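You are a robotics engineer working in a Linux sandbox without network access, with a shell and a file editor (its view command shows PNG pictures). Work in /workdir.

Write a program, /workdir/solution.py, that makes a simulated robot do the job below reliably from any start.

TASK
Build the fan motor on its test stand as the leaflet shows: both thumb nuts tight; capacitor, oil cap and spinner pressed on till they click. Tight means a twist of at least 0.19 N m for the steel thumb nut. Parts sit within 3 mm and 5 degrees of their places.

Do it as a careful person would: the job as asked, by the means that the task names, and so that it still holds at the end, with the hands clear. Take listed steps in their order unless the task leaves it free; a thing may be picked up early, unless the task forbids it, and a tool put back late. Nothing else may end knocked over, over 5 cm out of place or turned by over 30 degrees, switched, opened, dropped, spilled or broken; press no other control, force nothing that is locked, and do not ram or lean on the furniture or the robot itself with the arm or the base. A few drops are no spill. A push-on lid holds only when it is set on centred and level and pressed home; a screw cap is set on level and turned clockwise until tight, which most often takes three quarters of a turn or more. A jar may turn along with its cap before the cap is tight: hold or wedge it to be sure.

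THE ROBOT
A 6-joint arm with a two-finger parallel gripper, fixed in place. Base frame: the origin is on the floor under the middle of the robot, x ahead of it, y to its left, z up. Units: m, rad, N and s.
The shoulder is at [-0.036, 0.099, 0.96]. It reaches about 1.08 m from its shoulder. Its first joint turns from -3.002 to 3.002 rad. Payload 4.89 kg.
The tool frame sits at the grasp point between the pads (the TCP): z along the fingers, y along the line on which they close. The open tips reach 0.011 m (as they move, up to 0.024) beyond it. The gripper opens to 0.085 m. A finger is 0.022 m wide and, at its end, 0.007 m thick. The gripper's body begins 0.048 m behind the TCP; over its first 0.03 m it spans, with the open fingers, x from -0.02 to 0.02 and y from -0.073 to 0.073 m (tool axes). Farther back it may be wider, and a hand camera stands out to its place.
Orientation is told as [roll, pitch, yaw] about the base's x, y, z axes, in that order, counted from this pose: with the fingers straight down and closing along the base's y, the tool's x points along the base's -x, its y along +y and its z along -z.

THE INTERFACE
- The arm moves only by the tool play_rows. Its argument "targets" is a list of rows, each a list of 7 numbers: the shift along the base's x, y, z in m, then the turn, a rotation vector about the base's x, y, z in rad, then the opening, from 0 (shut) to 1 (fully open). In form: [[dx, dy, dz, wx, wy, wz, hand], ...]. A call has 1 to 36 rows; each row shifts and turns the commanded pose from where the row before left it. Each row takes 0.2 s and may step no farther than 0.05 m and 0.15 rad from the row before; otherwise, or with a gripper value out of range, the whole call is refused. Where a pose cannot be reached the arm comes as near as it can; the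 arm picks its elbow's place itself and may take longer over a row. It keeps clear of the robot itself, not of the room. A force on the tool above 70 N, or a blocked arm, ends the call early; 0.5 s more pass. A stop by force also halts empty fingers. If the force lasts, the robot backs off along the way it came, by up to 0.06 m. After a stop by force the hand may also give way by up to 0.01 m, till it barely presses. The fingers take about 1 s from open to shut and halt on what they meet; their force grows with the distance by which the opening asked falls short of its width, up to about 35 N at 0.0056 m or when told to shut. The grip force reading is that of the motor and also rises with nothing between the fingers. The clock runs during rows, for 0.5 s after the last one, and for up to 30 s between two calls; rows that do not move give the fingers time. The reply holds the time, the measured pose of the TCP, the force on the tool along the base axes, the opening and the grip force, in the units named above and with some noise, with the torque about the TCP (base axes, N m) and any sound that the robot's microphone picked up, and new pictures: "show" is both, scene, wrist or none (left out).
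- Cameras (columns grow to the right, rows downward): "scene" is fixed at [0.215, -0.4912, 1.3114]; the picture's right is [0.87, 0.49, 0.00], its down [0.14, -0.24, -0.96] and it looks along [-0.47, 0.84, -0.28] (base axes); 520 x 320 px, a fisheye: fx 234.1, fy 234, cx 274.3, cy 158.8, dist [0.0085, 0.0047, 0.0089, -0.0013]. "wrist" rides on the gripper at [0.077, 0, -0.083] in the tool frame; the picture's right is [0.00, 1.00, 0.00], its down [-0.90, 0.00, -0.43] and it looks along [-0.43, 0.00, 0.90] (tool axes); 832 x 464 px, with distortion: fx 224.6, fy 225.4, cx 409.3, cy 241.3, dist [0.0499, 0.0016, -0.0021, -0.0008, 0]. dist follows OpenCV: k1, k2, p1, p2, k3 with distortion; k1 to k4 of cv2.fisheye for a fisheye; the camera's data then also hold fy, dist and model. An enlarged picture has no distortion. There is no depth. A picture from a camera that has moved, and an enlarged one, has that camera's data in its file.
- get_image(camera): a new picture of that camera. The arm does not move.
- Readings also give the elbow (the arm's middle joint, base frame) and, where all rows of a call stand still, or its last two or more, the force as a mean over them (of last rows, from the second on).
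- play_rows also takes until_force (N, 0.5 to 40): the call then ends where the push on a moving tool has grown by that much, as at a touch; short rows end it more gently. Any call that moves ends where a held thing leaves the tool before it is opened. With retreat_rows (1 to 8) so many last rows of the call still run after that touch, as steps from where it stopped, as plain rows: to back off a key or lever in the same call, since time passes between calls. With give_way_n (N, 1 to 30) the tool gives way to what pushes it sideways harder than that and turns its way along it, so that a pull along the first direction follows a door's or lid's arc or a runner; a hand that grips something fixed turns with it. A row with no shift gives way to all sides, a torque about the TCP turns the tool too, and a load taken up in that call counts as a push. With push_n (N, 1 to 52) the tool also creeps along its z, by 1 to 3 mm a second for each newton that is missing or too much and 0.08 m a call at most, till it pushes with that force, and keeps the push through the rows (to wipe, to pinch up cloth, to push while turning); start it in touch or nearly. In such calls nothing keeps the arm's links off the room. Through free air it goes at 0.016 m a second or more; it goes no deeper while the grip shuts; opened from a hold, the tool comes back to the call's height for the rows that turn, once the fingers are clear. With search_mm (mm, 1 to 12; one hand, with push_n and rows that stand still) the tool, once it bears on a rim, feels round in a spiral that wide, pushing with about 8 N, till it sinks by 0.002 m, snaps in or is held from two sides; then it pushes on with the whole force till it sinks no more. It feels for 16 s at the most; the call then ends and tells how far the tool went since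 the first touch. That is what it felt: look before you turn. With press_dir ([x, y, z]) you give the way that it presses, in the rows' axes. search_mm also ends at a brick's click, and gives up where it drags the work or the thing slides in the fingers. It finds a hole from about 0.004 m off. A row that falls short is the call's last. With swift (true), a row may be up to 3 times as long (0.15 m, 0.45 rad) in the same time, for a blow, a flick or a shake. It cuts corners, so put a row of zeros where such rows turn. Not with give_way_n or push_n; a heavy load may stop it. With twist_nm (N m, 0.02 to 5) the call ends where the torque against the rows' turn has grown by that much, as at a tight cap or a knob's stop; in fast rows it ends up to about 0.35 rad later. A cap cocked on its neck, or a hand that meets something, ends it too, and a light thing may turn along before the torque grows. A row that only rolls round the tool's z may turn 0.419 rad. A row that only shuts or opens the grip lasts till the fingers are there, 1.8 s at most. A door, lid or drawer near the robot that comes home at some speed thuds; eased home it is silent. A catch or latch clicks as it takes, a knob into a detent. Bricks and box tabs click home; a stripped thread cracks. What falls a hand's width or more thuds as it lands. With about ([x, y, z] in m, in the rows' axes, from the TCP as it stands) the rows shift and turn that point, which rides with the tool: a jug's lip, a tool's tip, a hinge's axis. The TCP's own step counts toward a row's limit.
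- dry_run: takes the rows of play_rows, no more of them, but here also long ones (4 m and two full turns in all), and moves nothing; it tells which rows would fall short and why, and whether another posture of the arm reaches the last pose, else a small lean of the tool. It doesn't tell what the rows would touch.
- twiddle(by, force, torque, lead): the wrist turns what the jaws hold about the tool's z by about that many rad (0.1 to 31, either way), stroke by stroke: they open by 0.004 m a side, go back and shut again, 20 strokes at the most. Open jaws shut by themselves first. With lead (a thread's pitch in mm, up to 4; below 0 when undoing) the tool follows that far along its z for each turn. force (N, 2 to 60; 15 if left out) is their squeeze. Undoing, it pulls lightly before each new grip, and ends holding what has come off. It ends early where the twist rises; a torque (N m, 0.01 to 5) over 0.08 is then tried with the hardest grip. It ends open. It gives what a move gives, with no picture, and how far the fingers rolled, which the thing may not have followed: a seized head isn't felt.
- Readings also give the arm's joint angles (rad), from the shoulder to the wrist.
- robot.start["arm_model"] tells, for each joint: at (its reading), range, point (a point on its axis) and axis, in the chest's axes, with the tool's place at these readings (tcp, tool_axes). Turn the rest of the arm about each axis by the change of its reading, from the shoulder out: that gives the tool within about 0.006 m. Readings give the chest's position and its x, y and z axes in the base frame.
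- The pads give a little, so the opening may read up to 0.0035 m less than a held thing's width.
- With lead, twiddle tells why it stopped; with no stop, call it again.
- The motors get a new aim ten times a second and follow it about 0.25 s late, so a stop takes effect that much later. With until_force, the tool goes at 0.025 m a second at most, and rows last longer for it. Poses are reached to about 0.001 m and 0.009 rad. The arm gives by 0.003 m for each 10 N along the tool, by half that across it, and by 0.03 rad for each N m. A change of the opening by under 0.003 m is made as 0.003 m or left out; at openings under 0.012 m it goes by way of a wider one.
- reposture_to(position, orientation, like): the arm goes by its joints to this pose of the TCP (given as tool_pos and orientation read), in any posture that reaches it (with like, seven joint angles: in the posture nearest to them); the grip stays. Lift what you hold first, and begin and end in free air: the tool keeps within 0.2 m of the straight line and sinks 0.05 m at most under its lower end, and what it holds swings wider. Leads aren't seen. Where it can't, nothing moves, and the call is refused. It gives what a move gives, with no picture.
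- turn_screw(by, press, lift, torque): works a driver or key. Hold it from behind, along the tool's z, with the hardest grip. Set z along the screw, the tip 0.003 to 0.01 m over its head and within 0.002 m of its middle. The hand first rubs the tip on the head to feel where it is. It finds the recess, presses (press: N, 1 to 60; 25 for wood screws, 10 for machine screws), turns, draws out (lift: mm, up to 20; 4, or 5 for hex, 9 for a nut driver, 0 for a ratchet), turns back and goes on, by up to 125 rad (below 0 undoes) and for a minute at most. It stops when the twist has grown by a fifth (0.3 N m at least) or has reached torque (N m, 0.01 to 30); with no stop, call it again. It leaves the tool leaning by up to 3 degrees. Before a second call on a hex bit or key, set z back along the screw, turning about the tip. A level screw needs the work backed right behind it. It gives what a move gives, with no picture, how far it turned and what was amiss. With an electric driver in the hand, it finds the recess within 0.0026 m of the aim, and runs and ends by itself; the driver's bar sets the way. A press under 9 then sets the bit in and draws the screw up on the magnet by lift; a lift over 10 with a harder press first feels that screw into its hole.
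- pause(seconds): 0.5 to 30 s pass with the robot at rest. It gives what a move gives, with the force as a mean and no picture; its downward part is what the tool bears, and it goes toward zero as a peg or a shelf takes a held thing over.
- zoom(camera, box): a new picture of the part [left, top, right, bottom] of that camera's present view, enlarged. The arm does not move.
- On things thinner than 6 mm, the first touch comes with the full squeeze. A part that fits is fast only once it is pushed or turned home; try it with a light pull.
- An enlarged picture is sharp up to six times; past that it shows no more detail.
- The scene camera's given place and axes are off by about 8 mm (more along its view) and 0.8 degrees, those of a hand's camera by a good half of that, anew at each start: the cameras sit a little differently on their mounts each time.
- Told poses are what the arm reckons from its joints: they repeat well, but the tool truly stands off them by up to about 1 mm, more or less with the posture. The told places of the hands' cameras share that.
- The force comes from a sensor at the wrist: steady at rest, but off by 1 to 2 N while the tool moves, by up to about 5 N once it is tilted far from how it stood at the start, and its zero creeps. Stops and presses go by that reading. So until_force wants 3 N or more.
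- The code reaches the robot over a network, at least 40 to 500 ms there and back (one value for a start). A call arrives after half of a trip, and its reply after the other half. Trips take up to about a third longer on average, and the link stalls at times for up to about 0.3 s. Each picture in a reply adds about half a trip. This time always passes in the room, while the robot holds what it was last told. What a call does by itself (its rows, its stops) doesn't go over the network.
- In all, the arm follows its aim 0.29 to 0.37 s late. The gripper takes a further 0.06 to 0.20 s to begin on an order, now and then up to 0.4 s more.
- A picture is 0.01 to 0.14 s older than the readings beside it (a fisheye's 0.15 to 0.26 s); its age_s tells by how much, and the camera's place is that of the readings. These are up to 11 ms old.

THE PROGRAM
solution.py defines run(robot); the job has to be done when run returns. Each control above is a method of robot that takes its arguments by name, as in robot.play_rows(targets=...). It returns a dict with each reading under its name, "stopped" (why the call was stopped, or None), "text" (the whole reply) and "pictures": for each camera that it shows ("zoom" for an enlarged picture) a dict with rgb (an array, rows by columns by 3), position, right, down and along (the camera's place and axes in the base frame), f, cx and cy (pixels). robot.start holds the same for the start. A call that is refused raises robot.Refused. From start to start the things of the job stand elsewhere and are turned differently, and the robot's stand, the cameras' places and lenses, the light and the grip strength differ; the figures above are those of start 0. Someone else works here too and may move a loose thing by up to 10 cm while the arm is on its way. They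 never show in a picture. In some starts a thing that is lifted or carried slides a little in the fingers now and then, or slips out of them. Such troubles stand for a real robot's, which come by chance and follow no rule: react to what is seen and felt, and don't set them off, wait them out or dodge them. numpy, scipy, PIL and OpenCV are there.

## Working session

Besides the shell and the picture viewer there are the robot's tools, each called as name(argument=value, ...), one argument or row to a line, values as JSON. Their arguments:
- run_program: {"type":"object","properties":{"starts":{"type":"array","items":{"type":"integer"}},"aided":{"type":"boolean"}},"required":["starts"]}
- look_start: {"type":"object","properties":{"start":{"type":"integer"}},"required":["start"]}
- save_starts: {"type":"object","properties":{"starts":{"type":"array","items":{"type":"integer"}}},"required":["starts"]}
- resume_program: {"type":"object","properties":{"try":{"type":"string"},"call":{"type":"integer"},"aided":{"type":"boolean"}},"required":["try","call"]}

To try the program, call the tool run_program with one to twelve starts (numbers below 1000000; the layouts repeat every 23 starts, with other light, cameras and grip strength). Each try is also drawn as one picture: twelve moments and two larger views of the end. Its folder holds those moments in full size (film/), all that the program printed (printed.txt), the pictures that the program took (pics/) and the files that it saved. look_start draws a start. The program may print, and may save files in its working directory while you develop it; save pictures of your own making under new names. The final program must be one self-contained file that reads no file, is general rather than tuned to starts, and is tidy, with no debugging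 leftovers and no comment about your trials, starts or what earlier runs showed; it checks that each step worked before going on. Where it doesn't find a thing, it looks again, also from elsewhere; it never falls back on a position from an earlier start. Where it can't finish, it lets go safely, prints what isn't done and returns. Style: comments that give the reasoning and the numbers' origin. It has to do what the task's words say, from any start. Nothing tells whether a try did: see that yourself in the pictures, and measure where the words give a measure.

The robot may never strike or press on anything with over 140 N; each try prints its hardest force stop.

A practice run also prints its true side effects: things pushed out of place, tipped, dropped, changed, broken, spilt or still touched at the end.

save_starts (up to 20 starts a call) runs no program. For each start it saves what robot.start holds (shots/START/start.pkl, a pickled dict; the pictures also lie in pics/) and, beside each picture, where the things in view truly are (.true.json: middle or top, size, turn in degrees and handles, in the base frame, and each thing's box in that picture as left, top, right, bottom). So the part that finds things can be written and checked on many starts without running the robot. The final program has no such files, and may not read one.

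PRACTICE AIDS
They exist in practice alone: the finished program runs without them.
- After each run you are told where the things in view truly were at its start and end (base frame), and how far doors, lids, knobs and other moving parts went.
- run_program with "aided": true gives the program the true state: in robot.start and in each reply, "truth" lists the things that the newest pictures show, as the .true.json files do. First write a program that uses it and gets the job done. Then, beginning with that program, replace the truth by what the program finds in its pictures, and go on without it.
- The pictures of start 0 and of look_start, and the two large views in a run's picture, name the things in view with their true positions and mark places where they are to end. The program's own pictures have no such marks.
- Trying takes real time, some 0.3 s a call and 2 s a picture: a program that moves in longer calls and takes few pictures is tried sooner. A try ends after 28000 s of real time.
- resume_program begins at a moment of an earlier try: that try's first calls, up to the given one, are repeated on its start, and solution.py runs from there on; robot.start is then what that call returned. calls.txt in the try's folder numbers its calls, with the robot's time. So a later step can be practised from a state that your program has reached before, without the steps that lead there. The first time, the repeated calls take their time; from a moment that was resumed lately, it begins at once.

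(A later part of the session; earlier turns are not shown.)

View /tmp/m2.png

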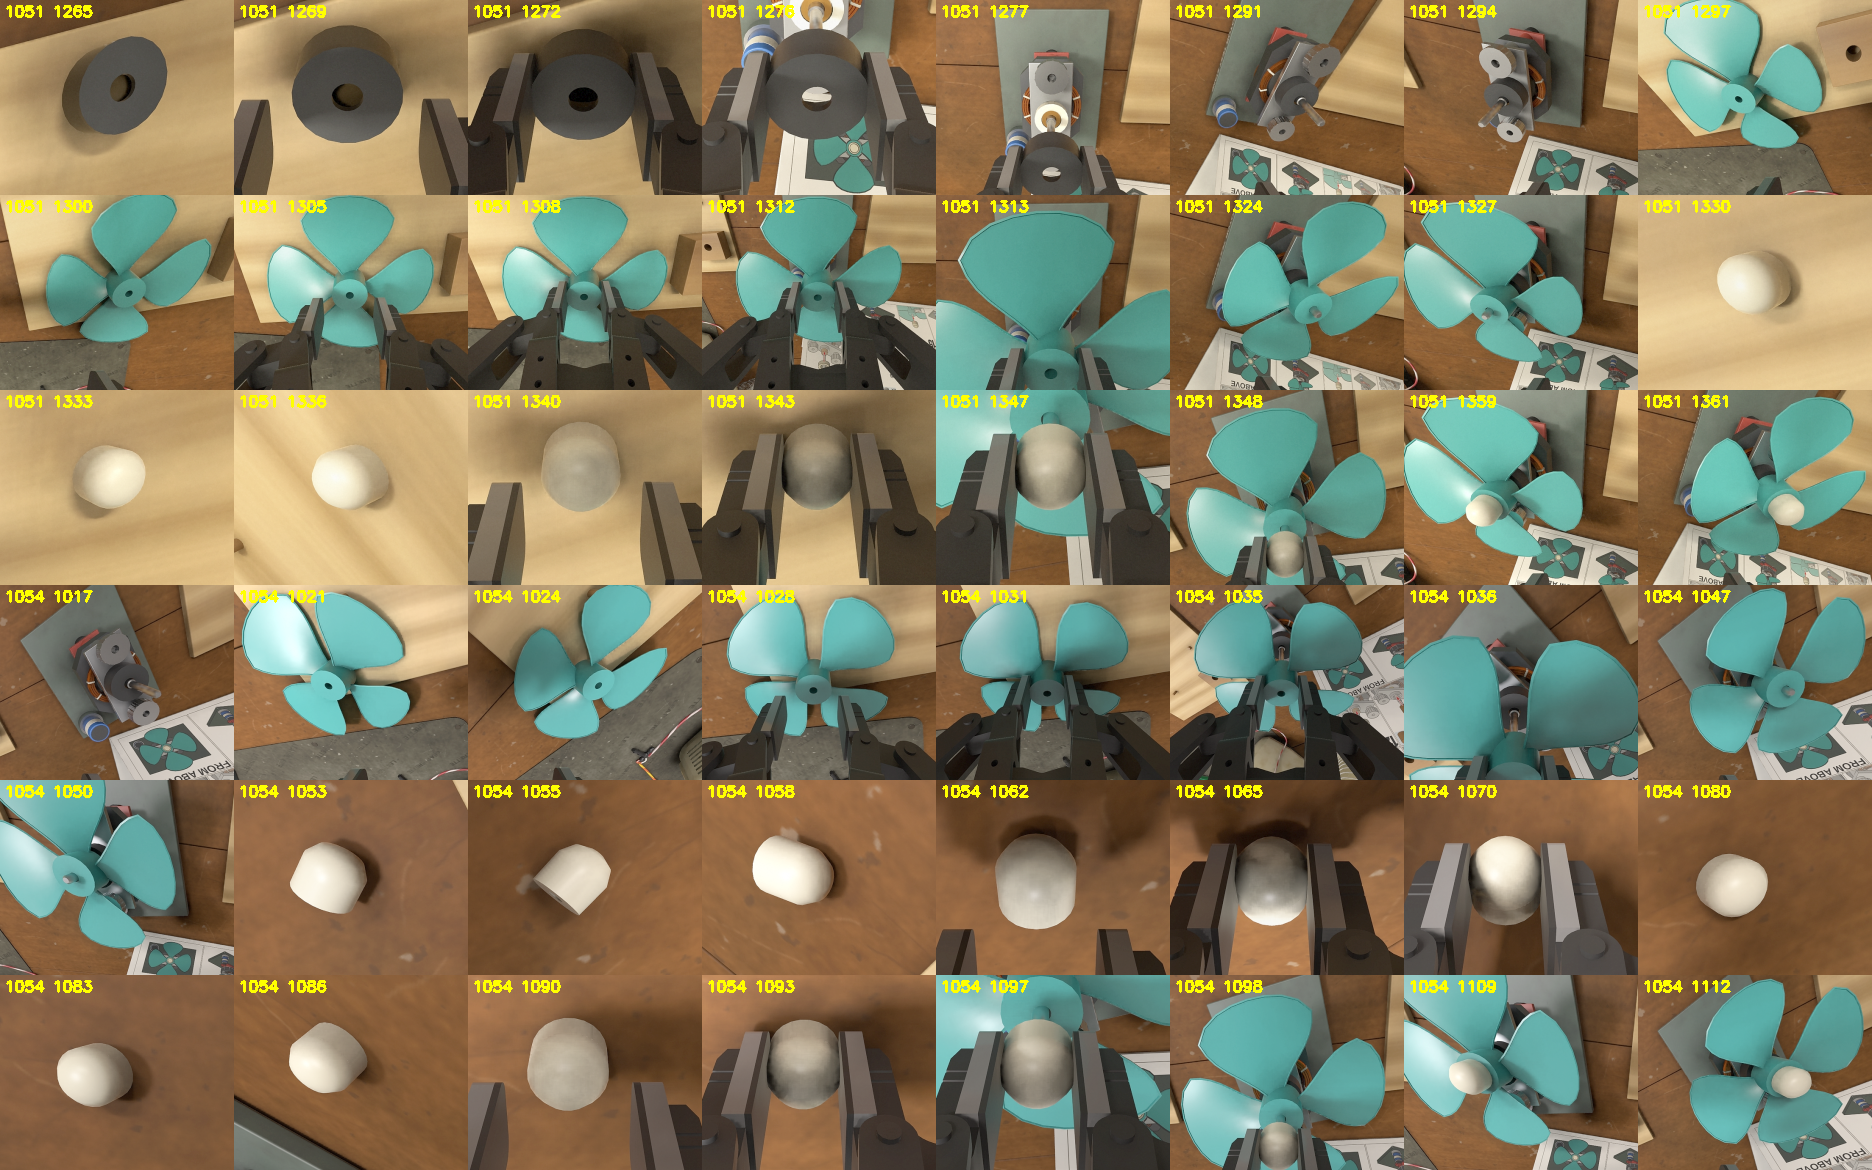

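run_program(
  starts=[1060,1061,1062,1063,1064,1065,1066,1067,1068,1069,1070,1071],
)

```text
start 1060: the program ran to its end; ended at 495 s after 277 calls; force stops 0; side effects: run capacitor on the floor; picture: runs/048_start1060/film.png
truly, at the start (base frame, m): motor test stand middle [0.615, 0.516, 0.812], turned -138.0 degrees; rubber mount middle [0.412, 0.751, 0.776], turned -71.0 degrees; rubber mount middle [0.361, 0.675, 0.776], turned -135.0 degrees; red rear bracket middle [0.457, 0.537, 0.772], turned 41.0 degrees; sleeve bearing middle [0.363, 0.612, 0.776], turned 165.0 degrees; felt ring middle [0.343, 0.753, 0.778], turned -45.0 degrees; sleeve bearing middle [0.537, 0.626, 0.767], turned -65.0 degrees; felt ring middle [0.385, 0.711, 0.778], turned -45.0 degrees; wound stator middle [0.497, 0.689, 0.785], turned -147.0 degrees; cage rotor middle [0.853, 0.415, 0.788], turned 48.0 degrees; silver front bracket middle [0.473, 0.828, 0.782], turned -40.0 degrees; teal fan blade middle [0.885, 0.361, 0.784], turned -42.0 degrees; steel thumb nut middle [0.681, 0.404, 0.778], turned 37.0 degrees; steel thumb nut middle [0.7, 0.303, 0.778], turned -41.0 degrees; black oil cap middle [0.815, 0.261, 0.777], turned 20.0 degrees; cream spinner middle [0.777, 0.215, 0.779], turned -137.0 degrees
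truly, at the end (base frame, m): motor test stand middle [0.615, 0.516, 0.812], turned -138.0 degrees; rubber mount middle [0.412, 0.751, 0.776], turned -71.0 degrees; rubber mount middle [0.361, 0.675, 0.776], turned -135.0 degrees; red rear bracket middle [0.454, 0.537, 0.772], turned 36.0 degrees; sleeve bearing middle [0.363, 0.612, 0.776], turned 165.0 degrees; felt ring middle [0.343, 0.753, 0.778], turned -45.0 degrees; sleeve bearing middle [0.537, 0.626, 0.767], turned -65.0 degrees; felt ring middle [0.385, 0.711, 0.778], turned -45.0 degrees; wound stator middle [0.497, 0.689, 0.785], turned -147.0 degrees; cage rotor middle [0.853, 0.415, 0.788], turned 48.0 degrees; yellow spacer middle [0.747, 0.616, 0.765], turned 123.0 degrees; silver front bracket middle [0.473, 0.828, 0.782], turned -40.0 degrees; teal fan blade middle [0.885, 0.361, 0.784], turned -42.0 degrees; steel thumb nut middle [0.681, 0.404, 0.778], turned 37.0 degrees; steel thumb nut middle [0.7, 0.303, 0.778], turned -41.0 degrees; black oil cap middle [0.815, 0.261, 0.777], turned 20.0 degrees
capacitor: it slipped out of the fingers; trying again
stopped: no capacitor was found. Not done: capacitor, rubber mount, rubber mount, red bracket, bearing, felt ring, stator, rotor, spacer, silver bracket, thumb nut, thumb nut, bearing, felt ring, oil cap, fan blade, spinner

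start 1061: the program ran to its end; ended at 1922 s after 1018 calls; force stops 0; side effects: none; picture: runs/048_start1061/film.png
truly, at the start (base frame, m): motor test stand middle [0.48, 0.621, 0.812], turned -53.0 degrees; rubber mount middle [0.172, 0.712, 0.768], turned 135.0 degrees; rubber mount middle [0.411, 0.722, 0.767], turned 177.0 degrees; red rear bracket middle [0.267, 0.736, 0.785], turned 39.0 degrees; sleeve bearing middle [0.345, 0.74, 0.776], turned -112.0 degrees; felt ring middle [0.201, 0.824, 0.778], turned -45.0 degrees; sleeve bearing middle [0.466, 0.779, 0.767], turned 61.0 degrees; felt ring middle [0.244, 0.781, 0.778], turned -45.0 degrees; wound stator middle [0.396, 0.822, 0.785], turned 70.0 degrees; cage rotor middle [0.531, 0.736, 0.82], turned -132.0 degrees; yellow spacer middle [0.626, 0.52, 0.774], turned 18.0 degrees; silver front bracket middle [0.248, 0.872, 0.782], turned -35.0 degrees; teal fan blade middle [0.773, 0.381, 0.783], turned 39.0 degrees; steel thumb nut middle [0.555, 0.496, 0.778], turned 104.0 degrees; steel thumb nut middle [0.634, 0.348, 0.778], turned 159.0 degrees; black oil cap middle [0.587, 0.319, 0.777], turned -8.0 degrees
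truly, at the end (base frame, m): motor test stand middle [0.479, 0.621, 0.812], turned -53.0 degrees; red rear bracket middle [0.479, 0.62, 0.8], turned 127.0 degrees; wound stator middle [0.479, 0.621, 0.821], turned 127.0 degrees; cage rotor middle [0.479, 0.621, 0.85], turned -138.0 degrees; silver front bracket middle [0.48, 0.621, 0.843], turned -53.0 degrees; teal fan blade middle [0.48, 0.62, 0.885], turned 36.0 degrees; steel thumb nut middle [0.457, 0.65, 0.86], turned -138.0 degrees; black oil cap middle [0.48, 0.621, 0.859], turned 64.0 degrees; cream spinner middle [0.479, 0.621, 0.911], turned -93.0 degrees; blue run capacitor middle [0.486, 0.546, 0.794], turned -32.0 degrees; rotor board middle [0.657, 0.434, 0.775], turned -50.0 degrees; stator board middle [0.29, 0.785, 0.769], turned -45.0 degrees
capacitor fitted
rubber mount fitted
rubber mount fitted
red bracket fitted
bearing fitted
felt ring fitted
stator fitted
rotor fitted
the spacer is not where it was; trying again
spacer fitted
silver bracket fitted
the thumb nut bears a twist of 0.22 N m
the thumb nut bears a twist of 0.24 N m
thumb nut fitted
the thumb nut bears a twist of 0.34 N m
the thumb nut bears a twist of 0.30 N m
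thumb nut fitted
bearing fitted
felt ring fitted
oil cap fitted
fan blade fitted
spinner fitted

start 1062: the program ran to its end; ended at 2007 s after 927 calls; force stops 0; side effects: none; picture: runs/048_start1062/film.png
truly, at the start (base frame, m): motor test stand middle [0.565, 0.63, 0.812], turned 156.0 degrees; rubber mount middle [0.349, 0.677, 0.776], turned -7.0 degrees; rubber mount middle [0.402, 0.788, 0.776], turned -89.0 degrees; red rear bracket middle [0.378, 0.718, 0.788], turned -45.0 degrees; sleeve bearing middle [0.293, 0.684, 0.776], turned -111.0 degrees; felt ring middle [0.272, 0.824, 0.778], turned -45.0 degrees; sleeve bearing middle [0.373, 0.608, 0.767], turned 143.0 degrees; felt ring middle [0.315, 0.781, 0.778], turned -45.0 degrees; wound stator middle [0.475, 0.774, 0.785], turned -123.0 degrees; cage rotor middle [0.707, 0.539, 0.832], turned -43.0 degrees; yellow spacer middle [0.696, 0.486, 0.774], turned 120.0 degrees; silver front bracket middle [0.346, 0.863, 0.782], turned -45.0 degrees; teal fan blade middle [0.867, 0.431, 0.783], turned -112.0 degrees; steel thumb nut middle [0.591, 0.46, 0.778], turned -132.0 degrees; steel thumb nut middle [0.728, 0.343, 0.778], turned 137.0 degrees; black oil cap middle [0.682, 0.298, 0.777], turned 178.0 degrees
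truly, at the end (base frame, m): motor test stand middle [0.566, 0.63, 0.812], turned 156.0 degrees; red rear bracket middle [0.566, 0.629, 0.8], turned 156.0 degrees; wound stator middle [0.566, 0.63, 0.821], turned 155.0 degrees; silver front bracket middle [0.565, 0.63, 0.843], turned -24.0 degrees; teal fan blade middle [0.566, 0.63, 0.885], turned -114.0 degrees; steel thumb nut middle [0.533, 0.645, 0.86], turned 138.0 degrees; black oil cap middle [0.565, 0.63, 0.859], turned 167.0 degrees; cream spinner middle [0.566, 0.63, 0.911], turned -137.0 degrees; blue run capacitor middle [0.524, 0.693, 0.794], turned 136.0 degrees; rotor board middle [0.722, 0.423, 0.775], turned -43.0 degrees
capacitor fitted
rubber mount fitted
rubber mount fitted
red bracket fitted
bearing fitted
felt ring fitted
stator fitted
rotor fitted
spacer fitted
the silver bracket is not where it was; trying again
silver bracket fitted
the thumb nut bears a twist of 0.24 N m
the thumb nut bears a twist of 0.22 N m
thumb nut fitted
the thumb nut bears a twist of 0.31 N m
the thumb nut bears a twist of 0.43 N m
thumb nut fitted
bearing fitted
felt ring fitted
oil cap fitted
fan blade fitted
spinner fitted

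start 1063: the program ran to its end; ended at 2383 s after 1039 calls; force stops 0; side effects: none; picture: runs/048_start1063/film.png
truly, at the start (base frame, m): motor test stand middle [0.486, 0.491, 0.812], turned -38.0 degrees; rubber mount middle [0.227, 0.62, 0.776], turned -136.0 degrees; rubber mount middle [0.51, 0.672, 0.768], turned 60.0 degrees; red rear bracket middle [0.377, 0.623, 0.786], turned 137.0 degrees; sleeve bearing middle [0.259, 0.577, 0.776], turned -114.0 degrees; felt ring middle [0.237, 0.718, 0.778], turned -45.0 degrees; sleeve bearing middle [0.303, 0.797, 0.776], turned -163.0 degrees; felt ring middle [0.279, 0.675, 0.778], turned -45.0 degrees; wound stator middle [0.431, 0.664, 0.785], turned -47.0 degrees; cage rotor middle [0.581, 0.602, 0.82], turned -103.0 degrees; yellow spacer middle [0.635, 0.492, 0.765], turned -158.0 degrees; silver front bracket middle [0.45, 0.755, 0.774], turned 131.0 degrees; teal fan blade middle [0.833, 0.28, 0.781], turned 45.0 degrees; steel thumb nut middle [0.627, 0.343, 0.778], turned -96.0 degrees; steel thumb nut middle [0.72, 0.223, 0.778], turned -45.0 degrees; black oil cap middle [0.721, 0.363, 0.777], turned 13.0 degrees
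truly, at the end (base frame, m): motor test stand middle [0.486, 0.491, 0.812], turned -37.0 degrees; rubber mount middle [0.515, 0.469, 0.781], turned -73.0 degrees; red rear bracket middle [0.486, 0.491, 0.8], turned -37.0 degrees; wound stator middle [0.486, 0.491, 0.821], turned 142.0 degrees; silver front bracket middle [0.486, 0.491, 0.843], turned -38.0 degrees; teal fan blade middle [0.486, 0.491, 0.885], turned 142.0 degrees; steel thumb nut middle [0.458, 0.513, 0.86], turned 173.0 degrees; black oil cap middle [0.486, 0.491, 0.859], turned -38.0 degrees; cream spinner middle [0.486, 0.491, 0.911], turned -114.0 degrees; blue run capacitor middle [0.513, 0.42, 0.794], turned 17.0 degrees; rotor board middle [0.686, 0.325, 0.775], turned -45.0 degrees; stator board middle [0.325, 0.679, 0.769], turned -45.0 degrees
capacitor fitted
the rubber mount is not where it was; trying again
rubber mount fitted
rubber mount fitted
red bracket fitted
bearing fitted
felt ring fitted
stator fitted
rotor fitted
spacer fitted
silver bracket: it slipped out of the fingers; trying again
silver bracket: it slipped out of the fingers; trying again
silver bracket fitted
the thumb nut bears a twist of 0.22 N m
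the thumb nut bears a twist of 0.22 N m
thumb nut fitted
the thumb nut bears a twist of 0.23 N m
the thumb nut bears a twist of 0.22 N m
thumb nut fitted
bearing fitted
felt ring fitted
oil cap fitted
fan blade fitted
spinner fitted

start 1064: the program ran to its end; ended at 2174 s after 1100 calls; force stops 0; side effects: none; picture: runs/048_start1064/film.png
truly, at the start (base frame, m): motor test stand middle [0.524, 0.575, 0.812], turned -137.0 degrees; rubber mount middle [0.259, 0.616, 0.776], turned 125.0 degrees; rubber mount middle [0.198, 0.665, 0.776], turned -45.0 degrees; red rear bracket middle [0.355, 0.635, 0.785], turned 84.0 degrees; sleeve bearing middle [0.314, 0.687, 0.776], turned 57.0 degrees; felt ring middle [0.201, 0.753, 0.778], turned -45.0 degrees; sleeve bearing middle [0.305, 0.54, 0.767], turned 100.0 degrees; felt ring middle [0.244, 0.711, 0.778], turned -45.0 degrees; wound stator middle [0.426, 0.728, 0.785], turned 153.0 degrees; cage rotor middle [0.561, 0.548, 0.778], turned -146.0 degrees; yellow spacer middle [0.546, 0.456, 0.766], turned 46.0 degrees; silver front bracket middle [0.275, 0.792, 0.782], turned -45.0 degrees; teal fan blade middle [0.764, 0.416, 0.783], turned -156.0 degrees; steel thumb nut middle [0.487, 0.388, 0.77], turned 79.0 degrees; steel thumb nut middle [0.574, 0.28, 0.778], turned 144.0 degrees; black oil cap middle [0.601, 0.208, 0.775], turned 79.0 degrees
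truly, at the end (base frame, m): motor test stand middle [0.524, 0.576, 0.812], turned -137.0 degrees; rubber mount middle [0.498, 0.551, 0.781], turned -22.0 degrees; red rear bracket middle [0.523, 0.576, 0.8], turned 43.0 degrees; wound stator middle [0.524, 0.576, 0.821], turned -137.0 degrees; silver front bracket middle [0.523, 0.575, 0.843], turned 43.0 degrees; teal fan blade middle [0.523, 0.576, 0.885], turned -137.0 degrees; steel thumb nut middle [0.55, 0.6, 0.86], turned 133.0 degrees; black oil cap middle [0.523, 0.575, 0.859], turned 66.0 degrees; cream spinner middle [0.523, 0.576, 0.911], turned -24.0 degrees; blue run capacitor middle [0.45, 0.561, 0.794], turned 135.0 degrees; rotor board middle [0.65, 0.361, 0.775], turned -45.0 degrees; stator board middle [0.29, 0.714, 0.769], turned -45.0 degrees
capacitor: it cannot be made out between the fingers; trying again
capacitor fitted
rubber mount fitted
rubber mount fitted
red bracket fitted
bearing fitted
felt ring fitted
stator fitted
rotor fitted
the spacer is not where it was; trying again
spacer fitted
silver bracket: it slipped out of the fingers; trying again
silver bracket: it slipped out of the fingers; trying again
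silver bracket fitted
the thumb nut bears a twist of 0.24 N m
the thumb nut bears a twist of 0.25 N m
thumb nut fitted
the thumb nut bears a twist of 0.28 N m
the thumb nut bears a twist of 0.26 N m
thumb nut fitted
bearing fitted
felt ring fitted
oil cap fitted
fan blade fitted
spinner fitted

start 1065: the program ran to its end; ended at 2305 s after 1220 calls; force stops 0; side effects: none; picture: runs/048_start1065/film.png
truly, at the start (base frame, m): motor test stand middle [0.451, 0.684, 0.812], turned 13.0 degrees; rubber mount middle [0.389, 0.931, 0.776], turned -139.0 degrees; red rear bracket middle [0.307, 0.789, 0.788], turned -45.0 degrees; sleeve bearing middle [0.257, 0.738, 0.776], turned 141.0 degrees; felt ring middle [0.201, 0.895, 0.778], turned -45.0 degrees; sleeve bearing middle [0.283, 0.721, 0.776], turned -45.0 degrees; felt ring middle [0.244, 0.852, 0.778], turned -45.0 degrees; wound stator middle [0.374, 0.838, 0.785], turned 161.0 degrees; cage rotor middle [0.666, 0.673, 0.829], turned -11.0 degrees; yellow spacer middle [0.619, 0.57, 0.774], turned 39.0 degrees; silver front bracket middle [0.28, 0.976, 0.782], turned -88.0 degrees; teal fan blade middle [0.817, 0.475, 0.781], turned -73.0 degrees; steel thumb nut middle [0.522, 0.571, 0.773], turned 45.0 degrees; steel thumb nut middle [0.684, 0.361, 0.778], turned -46.0 degrees; black oil cap middle [0.563, 0.45, 0.777], turned 120.0 degrees; cream spinner middle [0.617, 0.328, 0.774], turned 140.0 degrees
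truly, at the end (base frame, m): motor test stand middle [0.452, 0.684, 0.812], turned 13.0 degrees; rubber mount middle [0.417, 0.676, 0.781], turned -129.0 degrees; red rear bracket middle [0.452, 0.683, 0.8], turned -167.0 degrees; sleeve bearing middle [0.451, 0.684, 0.804], turned 75.0 degrees; felt ring middle [0.201, 0.895, 0.778], turned -45.0 degrees; sleeve bearing middle [0.283, 0.721, 0.776], turned -45.0 degrees; felt ring middle [0.451, 0.686, 0.812], turned -93.0 degrees; wound stator middle [0.374, 0.838, 0.785], turned 161.0 degrees; cage rotor middle [0.666, 0.673, 0.829], turned -11.0 degrees; yellow spacer middle [0.619, 0.57, 0.774], turned 39.0 degrees; silver front bracket middle [0.28, 0.976, 0.782], turned -88.0 degrees; teal fan blade middle [0.817, 0.475, 0.781], turned -73.0 degrees; steel thumb nut middle [0.522, 0.571, 0.773], turned 45.0 degrees; steel thumb nut middle [0.684, 0.361, 0.778], turned -46.0 degrees; black oil cap middle [0.563, 0.45, 0.777], turned 120.0 degrees; cream spinner middle [0.617, 0.328, 0.774], turned 140.0 degrees
capacitor fitted
rubber mount fitted
rubber mount fitted
red bracket fitted
bearing fitted
felt ring: it does not go on; trying again
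felt ring: it does not go on; trying again
stopped: the felt ring could not be fitted. Not done: felt ring, stator, rotor, spacer, silver bracket, thumb nut, thumb nut, bearing, felt ring, oil cap, fan blade, spinner

start 1066: the program ran to its end; ended at 2123 s after 1115 calls; force stops 12, the hardest at 499 N; side effects: pressed on bench with the arm or base; picture: runs/048_start1066/film.png
truly, at the start (base frame, m): motor test stand middle [0.612, 0.553, 0.812], turned -43.0 degrees; rubber mount middle [0.284, 0.708, 0.776], turned 83.0 degrees; rubber mount middle [0.344, 0.677, 0.776], turned -180.0 degrees; red rear bracket middle [0.461, 0.557, 0.78], turned 129.0 degrees; sleeve bearing middle [0.477, 0.786, 0.776], turned 98.0 degrees; felt ring middle [0.343, 0.753, 0.778], turned -45.0 degrees; sleeve bearing middle [0.529, 0.822, 0.768], turned 136.0 degrees; felt ring middle [0.385, 0.711, 0.778], turned -45.0 degrees; wound stator middle [0.515, 0.689, 0.785], turned -43.0 degrees; cage rotor middle [0.73, 0.433, 0.82], turned 43.0 degrees; yellow spacer middle [0.705, 0.626, 0.765], turned 98.0 degrees; silver front bracket middle [0.42, 0.765, 0.782], turned 132.0 degrees; teal fan blade middle [0.87, 0.285, 0.783], turned 48.0 degrees; steel thumb nut middle [0.561, 0.437, 0.769], turned 29.0 degrees; steel thumb nut middle [0.757, 0.328, 0.778], turned 59.0 degrees; black oil cap middle [0.75, 0.223, 0.777], turned -84.0 degrees
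truly, at the end (base frame, m): motor test stand middle [0.679, 0.447, 0.812], turned -68.0 degrees; red rear bracket middle [0.68, 0.447, 0.8], turned 112.0 degrees; sleeve bearing middle [0.216, 0.833, 0.767], turned 15.0 degrees; felt ring middle [0.541, 0.654, 0.778], turned -97.0 degrees; wound stator middle [0.679, 0.447, 0.821], turned 112.0 degrees; cage rotor middle [0.679, 0.446, 0.85], turned 30.0 degrees; yellow spacer middle [0.679, 0.446, 0.838], turned 92.0 degrees; silver front bracket middle [0.679, 0.447, 0.843], turned -68.0 degrees; teal fan blade middle [0.895, 0.245, 0.783], turned 48.0 degrees; steel thumb nut middle [0.666, 0.48, 0.86], turned -67.0 degrees; black oil cap middle [0.773, 0.186, 0.777], turned -84.0 degrees; cream spinner middle [0.812, 0.543, 0.77], turned -79.0 degrees; blue run capacitor middle [0.666, 0.373, 0.794], turned 112.0 degrees; stator board middle [0.586, 0.639, 0.769], turned -68.0 degrees
capacitor: it slipped out of the fingers; trying again
capacitor fitted
rubber mount fitted
rubber mount: it slipped out of the fingers; trying again
rubber mount fitted
red bracket fitted
bearing: it slipped out of the fingers; trying again
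the bearing is not where it was; trying again
bearing fitted
felt ring fitted
stator fitted
rotor fitted
spacer fitted
silver bracket fitted
the thumb nut bears a twist of 0.27 N m
the thumb nut bears a twist of 0.35 N m
thumb nut fitted
thumb nut: it slipped out of the fingers; trying again
the thumb nut bears a twist of 0.42 N m
the thumb nut bears a twist of 0.41 N m
thumb nut fitted
the arm stopped on its way: stopped in row 1: the force on the tool passed its limit at 317 N (the readings are from after the stop); the commanded pose is now the measured one; trying again
the arm stopped on its way: stopped in row 2: the force on the tool passed its limit at 96 N (the readings are from after the stop); the commanded pose is now the measured one; trying again
the arm stopped on its way: stopped in row 2: the arm was blocked (forearm on something outside); the commanded pose is now the measured one; trying again
stopped: the test stand cannot be made out. Not done: bearing, felt ring, oil cap, fan blade, spinner

start 1067: the program ran to its end; ended at 2162 s after 953 calls; force stops 0; side effects: none; picture: runs/048_start1067/film.png
truly, at the start (base frame, m): motor test stand middle [0.495, 0.636, 0.812], turned -45.0 degrees; rubber mount middle [0.151, 0.761, 0.776], turned 130.0 degrees; rubber mount middle [0.192, 0.765, 0.776], turned -53.0 degrees; red rear bracket middle [0.339, 0.684, 0.784], turned -80.0 degrees; sleeve bearing middle [0.452, 0.752, 0.767], turned 83.0 degrees; felt ring middle [0.202, 0.824, 0.778], turned -45.0 degrees; sleeve bearing middle [0.266, 0.634, 0.776], turned 21.0 degrees; felt ring middle [0.244, 0.781, 0.778], turned -45.0 degrees; wound stator middle [0.378, 0.788, 0.785], turned -45.0 degrees; cage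 rotor middle [0.576, 0.607, 0.798], turned 49.0 degrees; yellow spacer middle [0.587, 0.495, 0.774], turned -45.0 degrees; silver front bracket middle [0.276, 0.863, 0.782], turned -45.0 degrees; teal fan blade middle [0.736, 0.469, 0.783], turned 127.0 degrees; steel thumb nut middle [0.557, 0.415, 0.778], turned 35.0 degrees; steel thumb nut middle [0.686, 0.61, 0.772], turned -44.0 degrees; black oil cap middle [0.587, 0.328, 0.777], turned 103.0 degrees
truly, at the end (base frame, m): motor test stand middle [0.495, 0.636, 0.812], turned -45.0 degrees; red rear bracket middle [0.495, 0.637, 0.8], turned -45.0 degrees; wound stator middle [0.495, 0.637, 0.821], turned -45.0 degrees; cage rotor middle [0.495, 0.636, 0.85], turned -44.0 degrees; silver front bracket middle [0.495, 0.636, 0.843], turned -45.0 degrees; teal fan blade middle [0.495, 0.636, 0.885], turned 136.0 degrees; steel thumb nut middle [0.47, 0.662, 0.86], turned 118.0 degrees; steel thumb nut middle [0.52, 0.611, 0.86], turned 48.0 degrees; black oil cap middle [0.495, 0.636, 0.859], turned 62.0 degrees; cream spinner middle [0.495, 0.636, 0.911], turned -65.0 degrees; blue run capacitor middle [0.512, 0.563, 0.794], turned -76.0 degrees; rotor board middle [0.651, 0.431, 0.775], turned -45.0 degrees
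capacitor fitted
rubber mount fitted
rubber mount fitted
red bracket fitted
bearing fitted
felt ring fitted
stator fitted
rotor fitted
spacer fitted
silver bracket fitted
the thumb nut bears a twist of 0.25 N m
the thumb nut bears a twist of 0.27 N m
thumb nut fitted
the thumb nut bears a twist of 0.22 N m
the thumb nut bears a twist of 0.30 N m
thumb nut fitted
bearing fitted
felt ring fitted
oil cap fitted
fan blade fitted
spinner fitted

start 1068: the program ran to its end; ended at 1889 s after 944 calls; force stops 0; side effects: none; picture: runs/048_start1068/film.png
truly, at the start (base frame, m): motor test stand middle [0.508, 0.533, 0.812], turned -141.0 degrees; rubber mount middle [0.398, 0.561, 0.767], turned 170.0 degrees; rubber mount middle [0.238, 0.67, 0.776], turned -132.0 degrees; red rear bracket middle [0.378, 0.647, 0.788], turned -45.0 degrees; sleeve bearing middle [0.281, 0.661, 0.776], turned -51.0 degrees; felt ring middle [0.272, 0.753, 0.778], turned -45.0 degrees; sleeve bearing middle [0.31, 0.597, 0.776], turned -114.0 degrees; felt ring middle [0.315, 0.711, 0.778], turned -45.0 degrees; wound stator middle [0.489, 0.711, 0.785], turned 71.0 degrees; cage rotor middle [0.617, 0.479, 0.82], turned -161.0 degrees; yellow spacer middle [0.747, 0.506, 0.774], turned -31.0 degrees; silver front bracket middle [0.374, 0.76, 0.782], turned 83.0 degrees; teal fan blade middle [0.842, 0.429, 0.783], turned -131.0 degrees; steel thumb nut middle [0.605, 0.326, 0.778], turned 26.0 degrees; steel thumb nut middle [0.788, 0.311, 0.778], turned -11.0 degrees; black oil cap middle [0.726, 0.342, 0.777], turned -72.0 degrees
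truly, at the end (base frame, m): motor test stand middle [0.508, 0.533, 0.812], turned -141.0 degrees; rubber mount middle [0.48, 0.511, 0.781], turned -51.0 degrees; red rear bracket middle [0.508, 0.533, 0.8], turned -141.0 degrees; wound stator middle [0.508, 0.533, 0.821], turned 39.0 degrees; cage rotor middle [0.508, 0.533, 0.85], turned -152.0 degrees; silver front bracket middle [0.508, 0.533, 0.843], turned 39.0 degrees; teal fan blade middle [0.507, 0.533, 0.885], turned -140.0 degrees; steel thumb nut middle [0.536, 0.555, 0.86], turned -16.0 degrees; black oil cap middle [0.508, 0.533, 0.859], turned -50.0 degrees; cream spinner middle [0.508, 0.533, 0.911], turned 69.0 degrees; blue run capacitor middle [0.433, 0.524, 0.794], turned 61.0 degrees; stator board middle [0.361, 0.714, 0.769], turned -45.0 degrees; rotor board middle [0.721, 0.361, 0.775], turned -45.0 degrees
capacitor fitted
rubber mount fitted
rubber mount fitted
red bracket fitted
bearing fitted
felt ring fitted
stator fitted
rotor fitted
spacer fitted
silver bracket fitted
the thumb nut bears a twist of 0.32 N m
the thumb nut bears a twist of 0.24 N m
thumb nut fitted
the thumb nut bears a twist of 0.25 N m
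the thumb nut bears a twist of 0.25 N m
thumb nut fitted
bearing fitted
felt ring fitted
oil cap fitted
fan blade fitted
spinner fitted

start 1069: the program ran to its end; ended at 2265 s after 988 calls; force stops 0; side effects: none; picture: runs/048_start1069/film.png
truly, at the start (base frame, m): motor test stand middle [0.685, 0.627, 0.812], turned -145.0 degrees; rubber mount middle [0.315, 0.728, 0.776], turned -156.0 degrees; rubber mount middle [0.368, 0.689, 0.776], turned 20.0 degrees; red rear bracket middle [0.494, 0.578, 0.776], turned -136.0 degrees; sleeve bearing middle [0.426, 0.667, 0.776], turned 7.0 degrees; felt ring middle [0.378, 0.788, 0.778], turned -45.0 degrees; sleeve bearing middle [0.429, 0.616, 0.776], turned -66.0 degrees; felt ring middle [0.421, 0.746, 0.778], turned -45.0 degrees; wound stator middle [0.567, 0.744, 0.785], turned 55.0 degrees; cage rotor middle [0.816, 0.645, 0.777], turned 23.0 degrees; yellow spacer middle [0.8, 0.464, 0.774], turned -160.0 degrees; silver front bracket middle [0.453, 0.827, 0.782], turned -45.0 degrees; teal fan blade middle [0.987, 0.376, 0.783], turned -81.0 degrees; steel thumb nut middle [0.751, 0.413, 0.778], turned -71.0 degrees; steel thumb nut middle [0.796, 0.38, 0.778], turned -8.0 degrees; black oil cap middle [0.72, 0.324, 0.777], turned -23.0 degrees
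truly, at the end (base frame, m): motor test stand middle [0.685, 0.627, 0.812], turned -145.0 degrees; rubber mount middle [0.655, 0.606, 0.781], turned 52.0 degrees; red rear bracket middle [0.685, 0.626, 0.8], turned 35.0 degrees; wound stator middle [0.685, 0.626, 0.821], turned 35.0 degrees; cage rotor middle [0.685, 0.627, 0.85], turned -48.0 degrees; silver front bracket middle [0.684, 0.627, 0.843], turned -145.0 degrees; teal fan blade middle [0.685, 0.627, 0.885], turned -54.0 degrees; steel thumb nut middle [0.714, 0.647, 0.86], turned -19.0 degrees; black oil cap middle [0.684, 0.627, 0.859], turned -7.0 degrees; cream spinner middle [0.685, 0.627, 0.911], turned -117.0 degrees; blue run capacitor middle [0.609, 0.623, 0.794], turned 161.0 degrees
capacitor fitted
rubber mount fitted
rubber mount fitted
the red bracket is not where it was; trying again
red bracket fitted
bearing fitted
felt ring fitted
stator fitted
rotor fitted
spacer fitted
silver bracket fitted
the thumb nut bears a twist of 0.26 N m
the thumb nut bears a twist of 0.28 N m
thumb nut fitted
the thumb nut bears a twist of 0.26 N m
the thumb nut bears a twist of 0.29 N m
thumb nut fitted
bearing fitted
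felt ring fitted
oil cap fitted
fan blade fitted
spinner fitted

start 1070: the program ran to its end; ended at 2039 s after 1069 calls; force stops 0; side effects: none; picture: runs/048_start1070/film.png
truly, at the start (base frame, m): motor test stand middle [0.526, 0.509, 0.812], turned 32.0 degrees; rubber mount middle [0.398, 0.746, 0.776], turned 162.0 degrees; rubber mount middle [0.544, 0.721, 0.77], turned 115.0 degrees; red rear bracket middle [0.402, 0.623, 0.787], turned 146.0 degrees; felt ring middle [0.272, 0.753, 0.778], turned -45.0 degrees; felt ring middle [0.314, 0.711, 0.778], turned -45.0 degrees; wound stator middle [0.465, 0.692, 0.785], turned 36.0 degrees; cage rotor middle [0.804, 0.6, 0.777], turned 141.0 degrees; yellow spacer middle [0.667, 0.506, 0.766], turned 48.0 degrees; silver front bracket middle [0.352, 0.848, 0.779], turned -63.0 degrees; teal fan blade middle [0.832, 0.426, 0.783], turned 125.0 degrees; steel thumb nut middle [0.638, 0.389, 0.778], turned -35.0 degrees; steel thumb nut middle [0.798, 0.25, 0.77], turned -32.0 degrees; black oil cap middle [0.716, 0.297, 0.777], turned -23.0 degrees; cream spinner middle [0.714, 0.183, 0.774], turned 33.0 degrees; blue run capacitor middle [0.495, 0.857, 0.773], turned -133.0 degrees
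truly, at the end (base frame, m): motor test stand middle [0.526, 0.509, 0.812], turned 32.0 degrees; rubber mount middle [0.496, 0.49, 0.781], turned 132.0 degrees; red rear bracket middle [0.527, 0.509, 0.8], turned 32.0 degrees; wound stator middle [0.527, 0.509, 0.821], turned 32.0 degrees; cage rotor middle [0.527, 0.508, 0.85], turned 23.0 degrees; silver front bracket middle [0.526, 0.508, 0.843], turned -148.0 degrees; teal fan blade middle [0.527, 0.508, 0.886], turned 122.0 degrees; steel thumb nut middle [0.557, 0.528, 0.86], turned -72.0 degrees; black oil cap middle [0.526, 0.508, 0.859], turned -9.0 degrees; cream spinner middle [0.527, 0.508, 0.911], turned 10.0 degrees; rotor board middle [0.729, 0.374, 0.775], turned -44.0 degrees; stator board middle [0.36, 0.714, 0.769], turned -45.0 degrees
capacitor fitted
rubber mount fitted
rubber mount fitted
red bracket: it slipped out of the fingers; trying again
red bracket fitted
bearing fitted
felt ring: it slipped out of the fingers; trying again
felt ring fitted
stator fitted
rotor fitted
spacer: it cannot be made out between the fingers; trying again
spacer fitted
silver bracket fitted
the thumb nut bears a twist of 0.22 N m
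the thumb nut bears a twist of 0.24 N m
thumb nut fitted
the thumb nut bears a twist of 0.41 N m
the thumb nut bears a twist of 0.41 N m
thumb nut fitted
bearing fitted
felt ring fitted
oil cap fitted
fan blade fitted
spinner fitted

start 1071: the program ran to its end; ended at 2011 s after 991 calls; force stops 0; side effects: none; picture: runs/048_start1071/film.png
truly, at the start (base frame, m): motor test stand middle [0.593, 0.51, 0.812], turned -146.0 degrees; rubber mount middle [0.332, 0.507, 0.776], turned -158.0 degrees; rubber mount middle [0.354, 0.477, 0.776], turned 119.0 degrees; red rear bracket middle [0.419, 0.54, 0.782], turned 11.0 degrees; sleeve bearing middle [0.392, 0.81, 0.768], turned -44.0 degrees; felt ring middle [0.272, 0.682, 0.778], turned -45.0 degrees; sleeve bearing middle [0.523, 0.617, 0.767], turned -15.0 degrees; felt ring middle [0.315, 0.64, 0.778], turned -45.0 degrees; wound stator middle [0.449, 0.647, 0.785], turned -45.0 degrees; cage rotor middle [0.748, 0.428, 0.829], turned -146.0 degrees; yellow spacer middle [0.636, 0.412, 0.765], turned -15.0 degrees; silver front bracket middle [0.346, 0.721, 0.782], turned -45.0 degrees; teal fan blade middle [0.841, 0.253, 0.783], turned 142.0 degrees; steel thumb nut middle [0.589, 0.308, 0.778], turned -122.0 degrees; steel thumb nut middle [0.703, 0.222, 0.778], turned -116.0 degrees; black oil cap middle [0.662, 0.151, 0.777], turned 179.0 degrees
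truly, at the end (base frame, m): motor test stand middle [0.593, 0.51, 0.812], turned -146.0 degrees; rubber mount middle [0.562, 0.49, 0.781], turned -129.0 degrees; red rear bracket middle [0.593, 0.51, 0.8], turned 34.0 degrees; wound stator middle [0.593, 0.511, 0.821], turned -147.0 degrees; silver front bracket middle [0.592, 0.51, 0.843], turned -146.0 degrees; teal fan blade middle [0.592, 0.51, 0.885], turned -148.0 degrees; steel thumb nut middle [0.623, 0.531, 0.86], turned -125.0 degrees; black oil cap middle [0.592, 0.51, 0.859], turned -149.0 degrees; cream spinner middle [0.593, 0.51, 0.911], turned -3.0 degrees; blue run capacitor middle [0.517, 0.508, 0.794], turned 88.0 degrees; rotor board middle [0.722, 0.276, 0.775], turned -43.0 degrees; stator board middle [0.361, 0.643, 0.769], turned -45.0 degrees
capacitor fitted
rubber mount fitted
rubber mount fitted
red bracket fitted
bearing fitted
felt ring fitted
stator fitted
rotor fitted
spacer fitted
silver bracket fitted
the thumb nut bears a twist of 0.26 N m
the thumb nut bears a twist of 0.26 N m
thumb nut fitted
the thumb nut bears a twist of 0.25 N m
the thumb nut bears a twist of 0.23 N m
thumb nut fitted
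bearing fitted
felt ring fitted
oil cap fitted
fan blade fitted
spinner fitted
```

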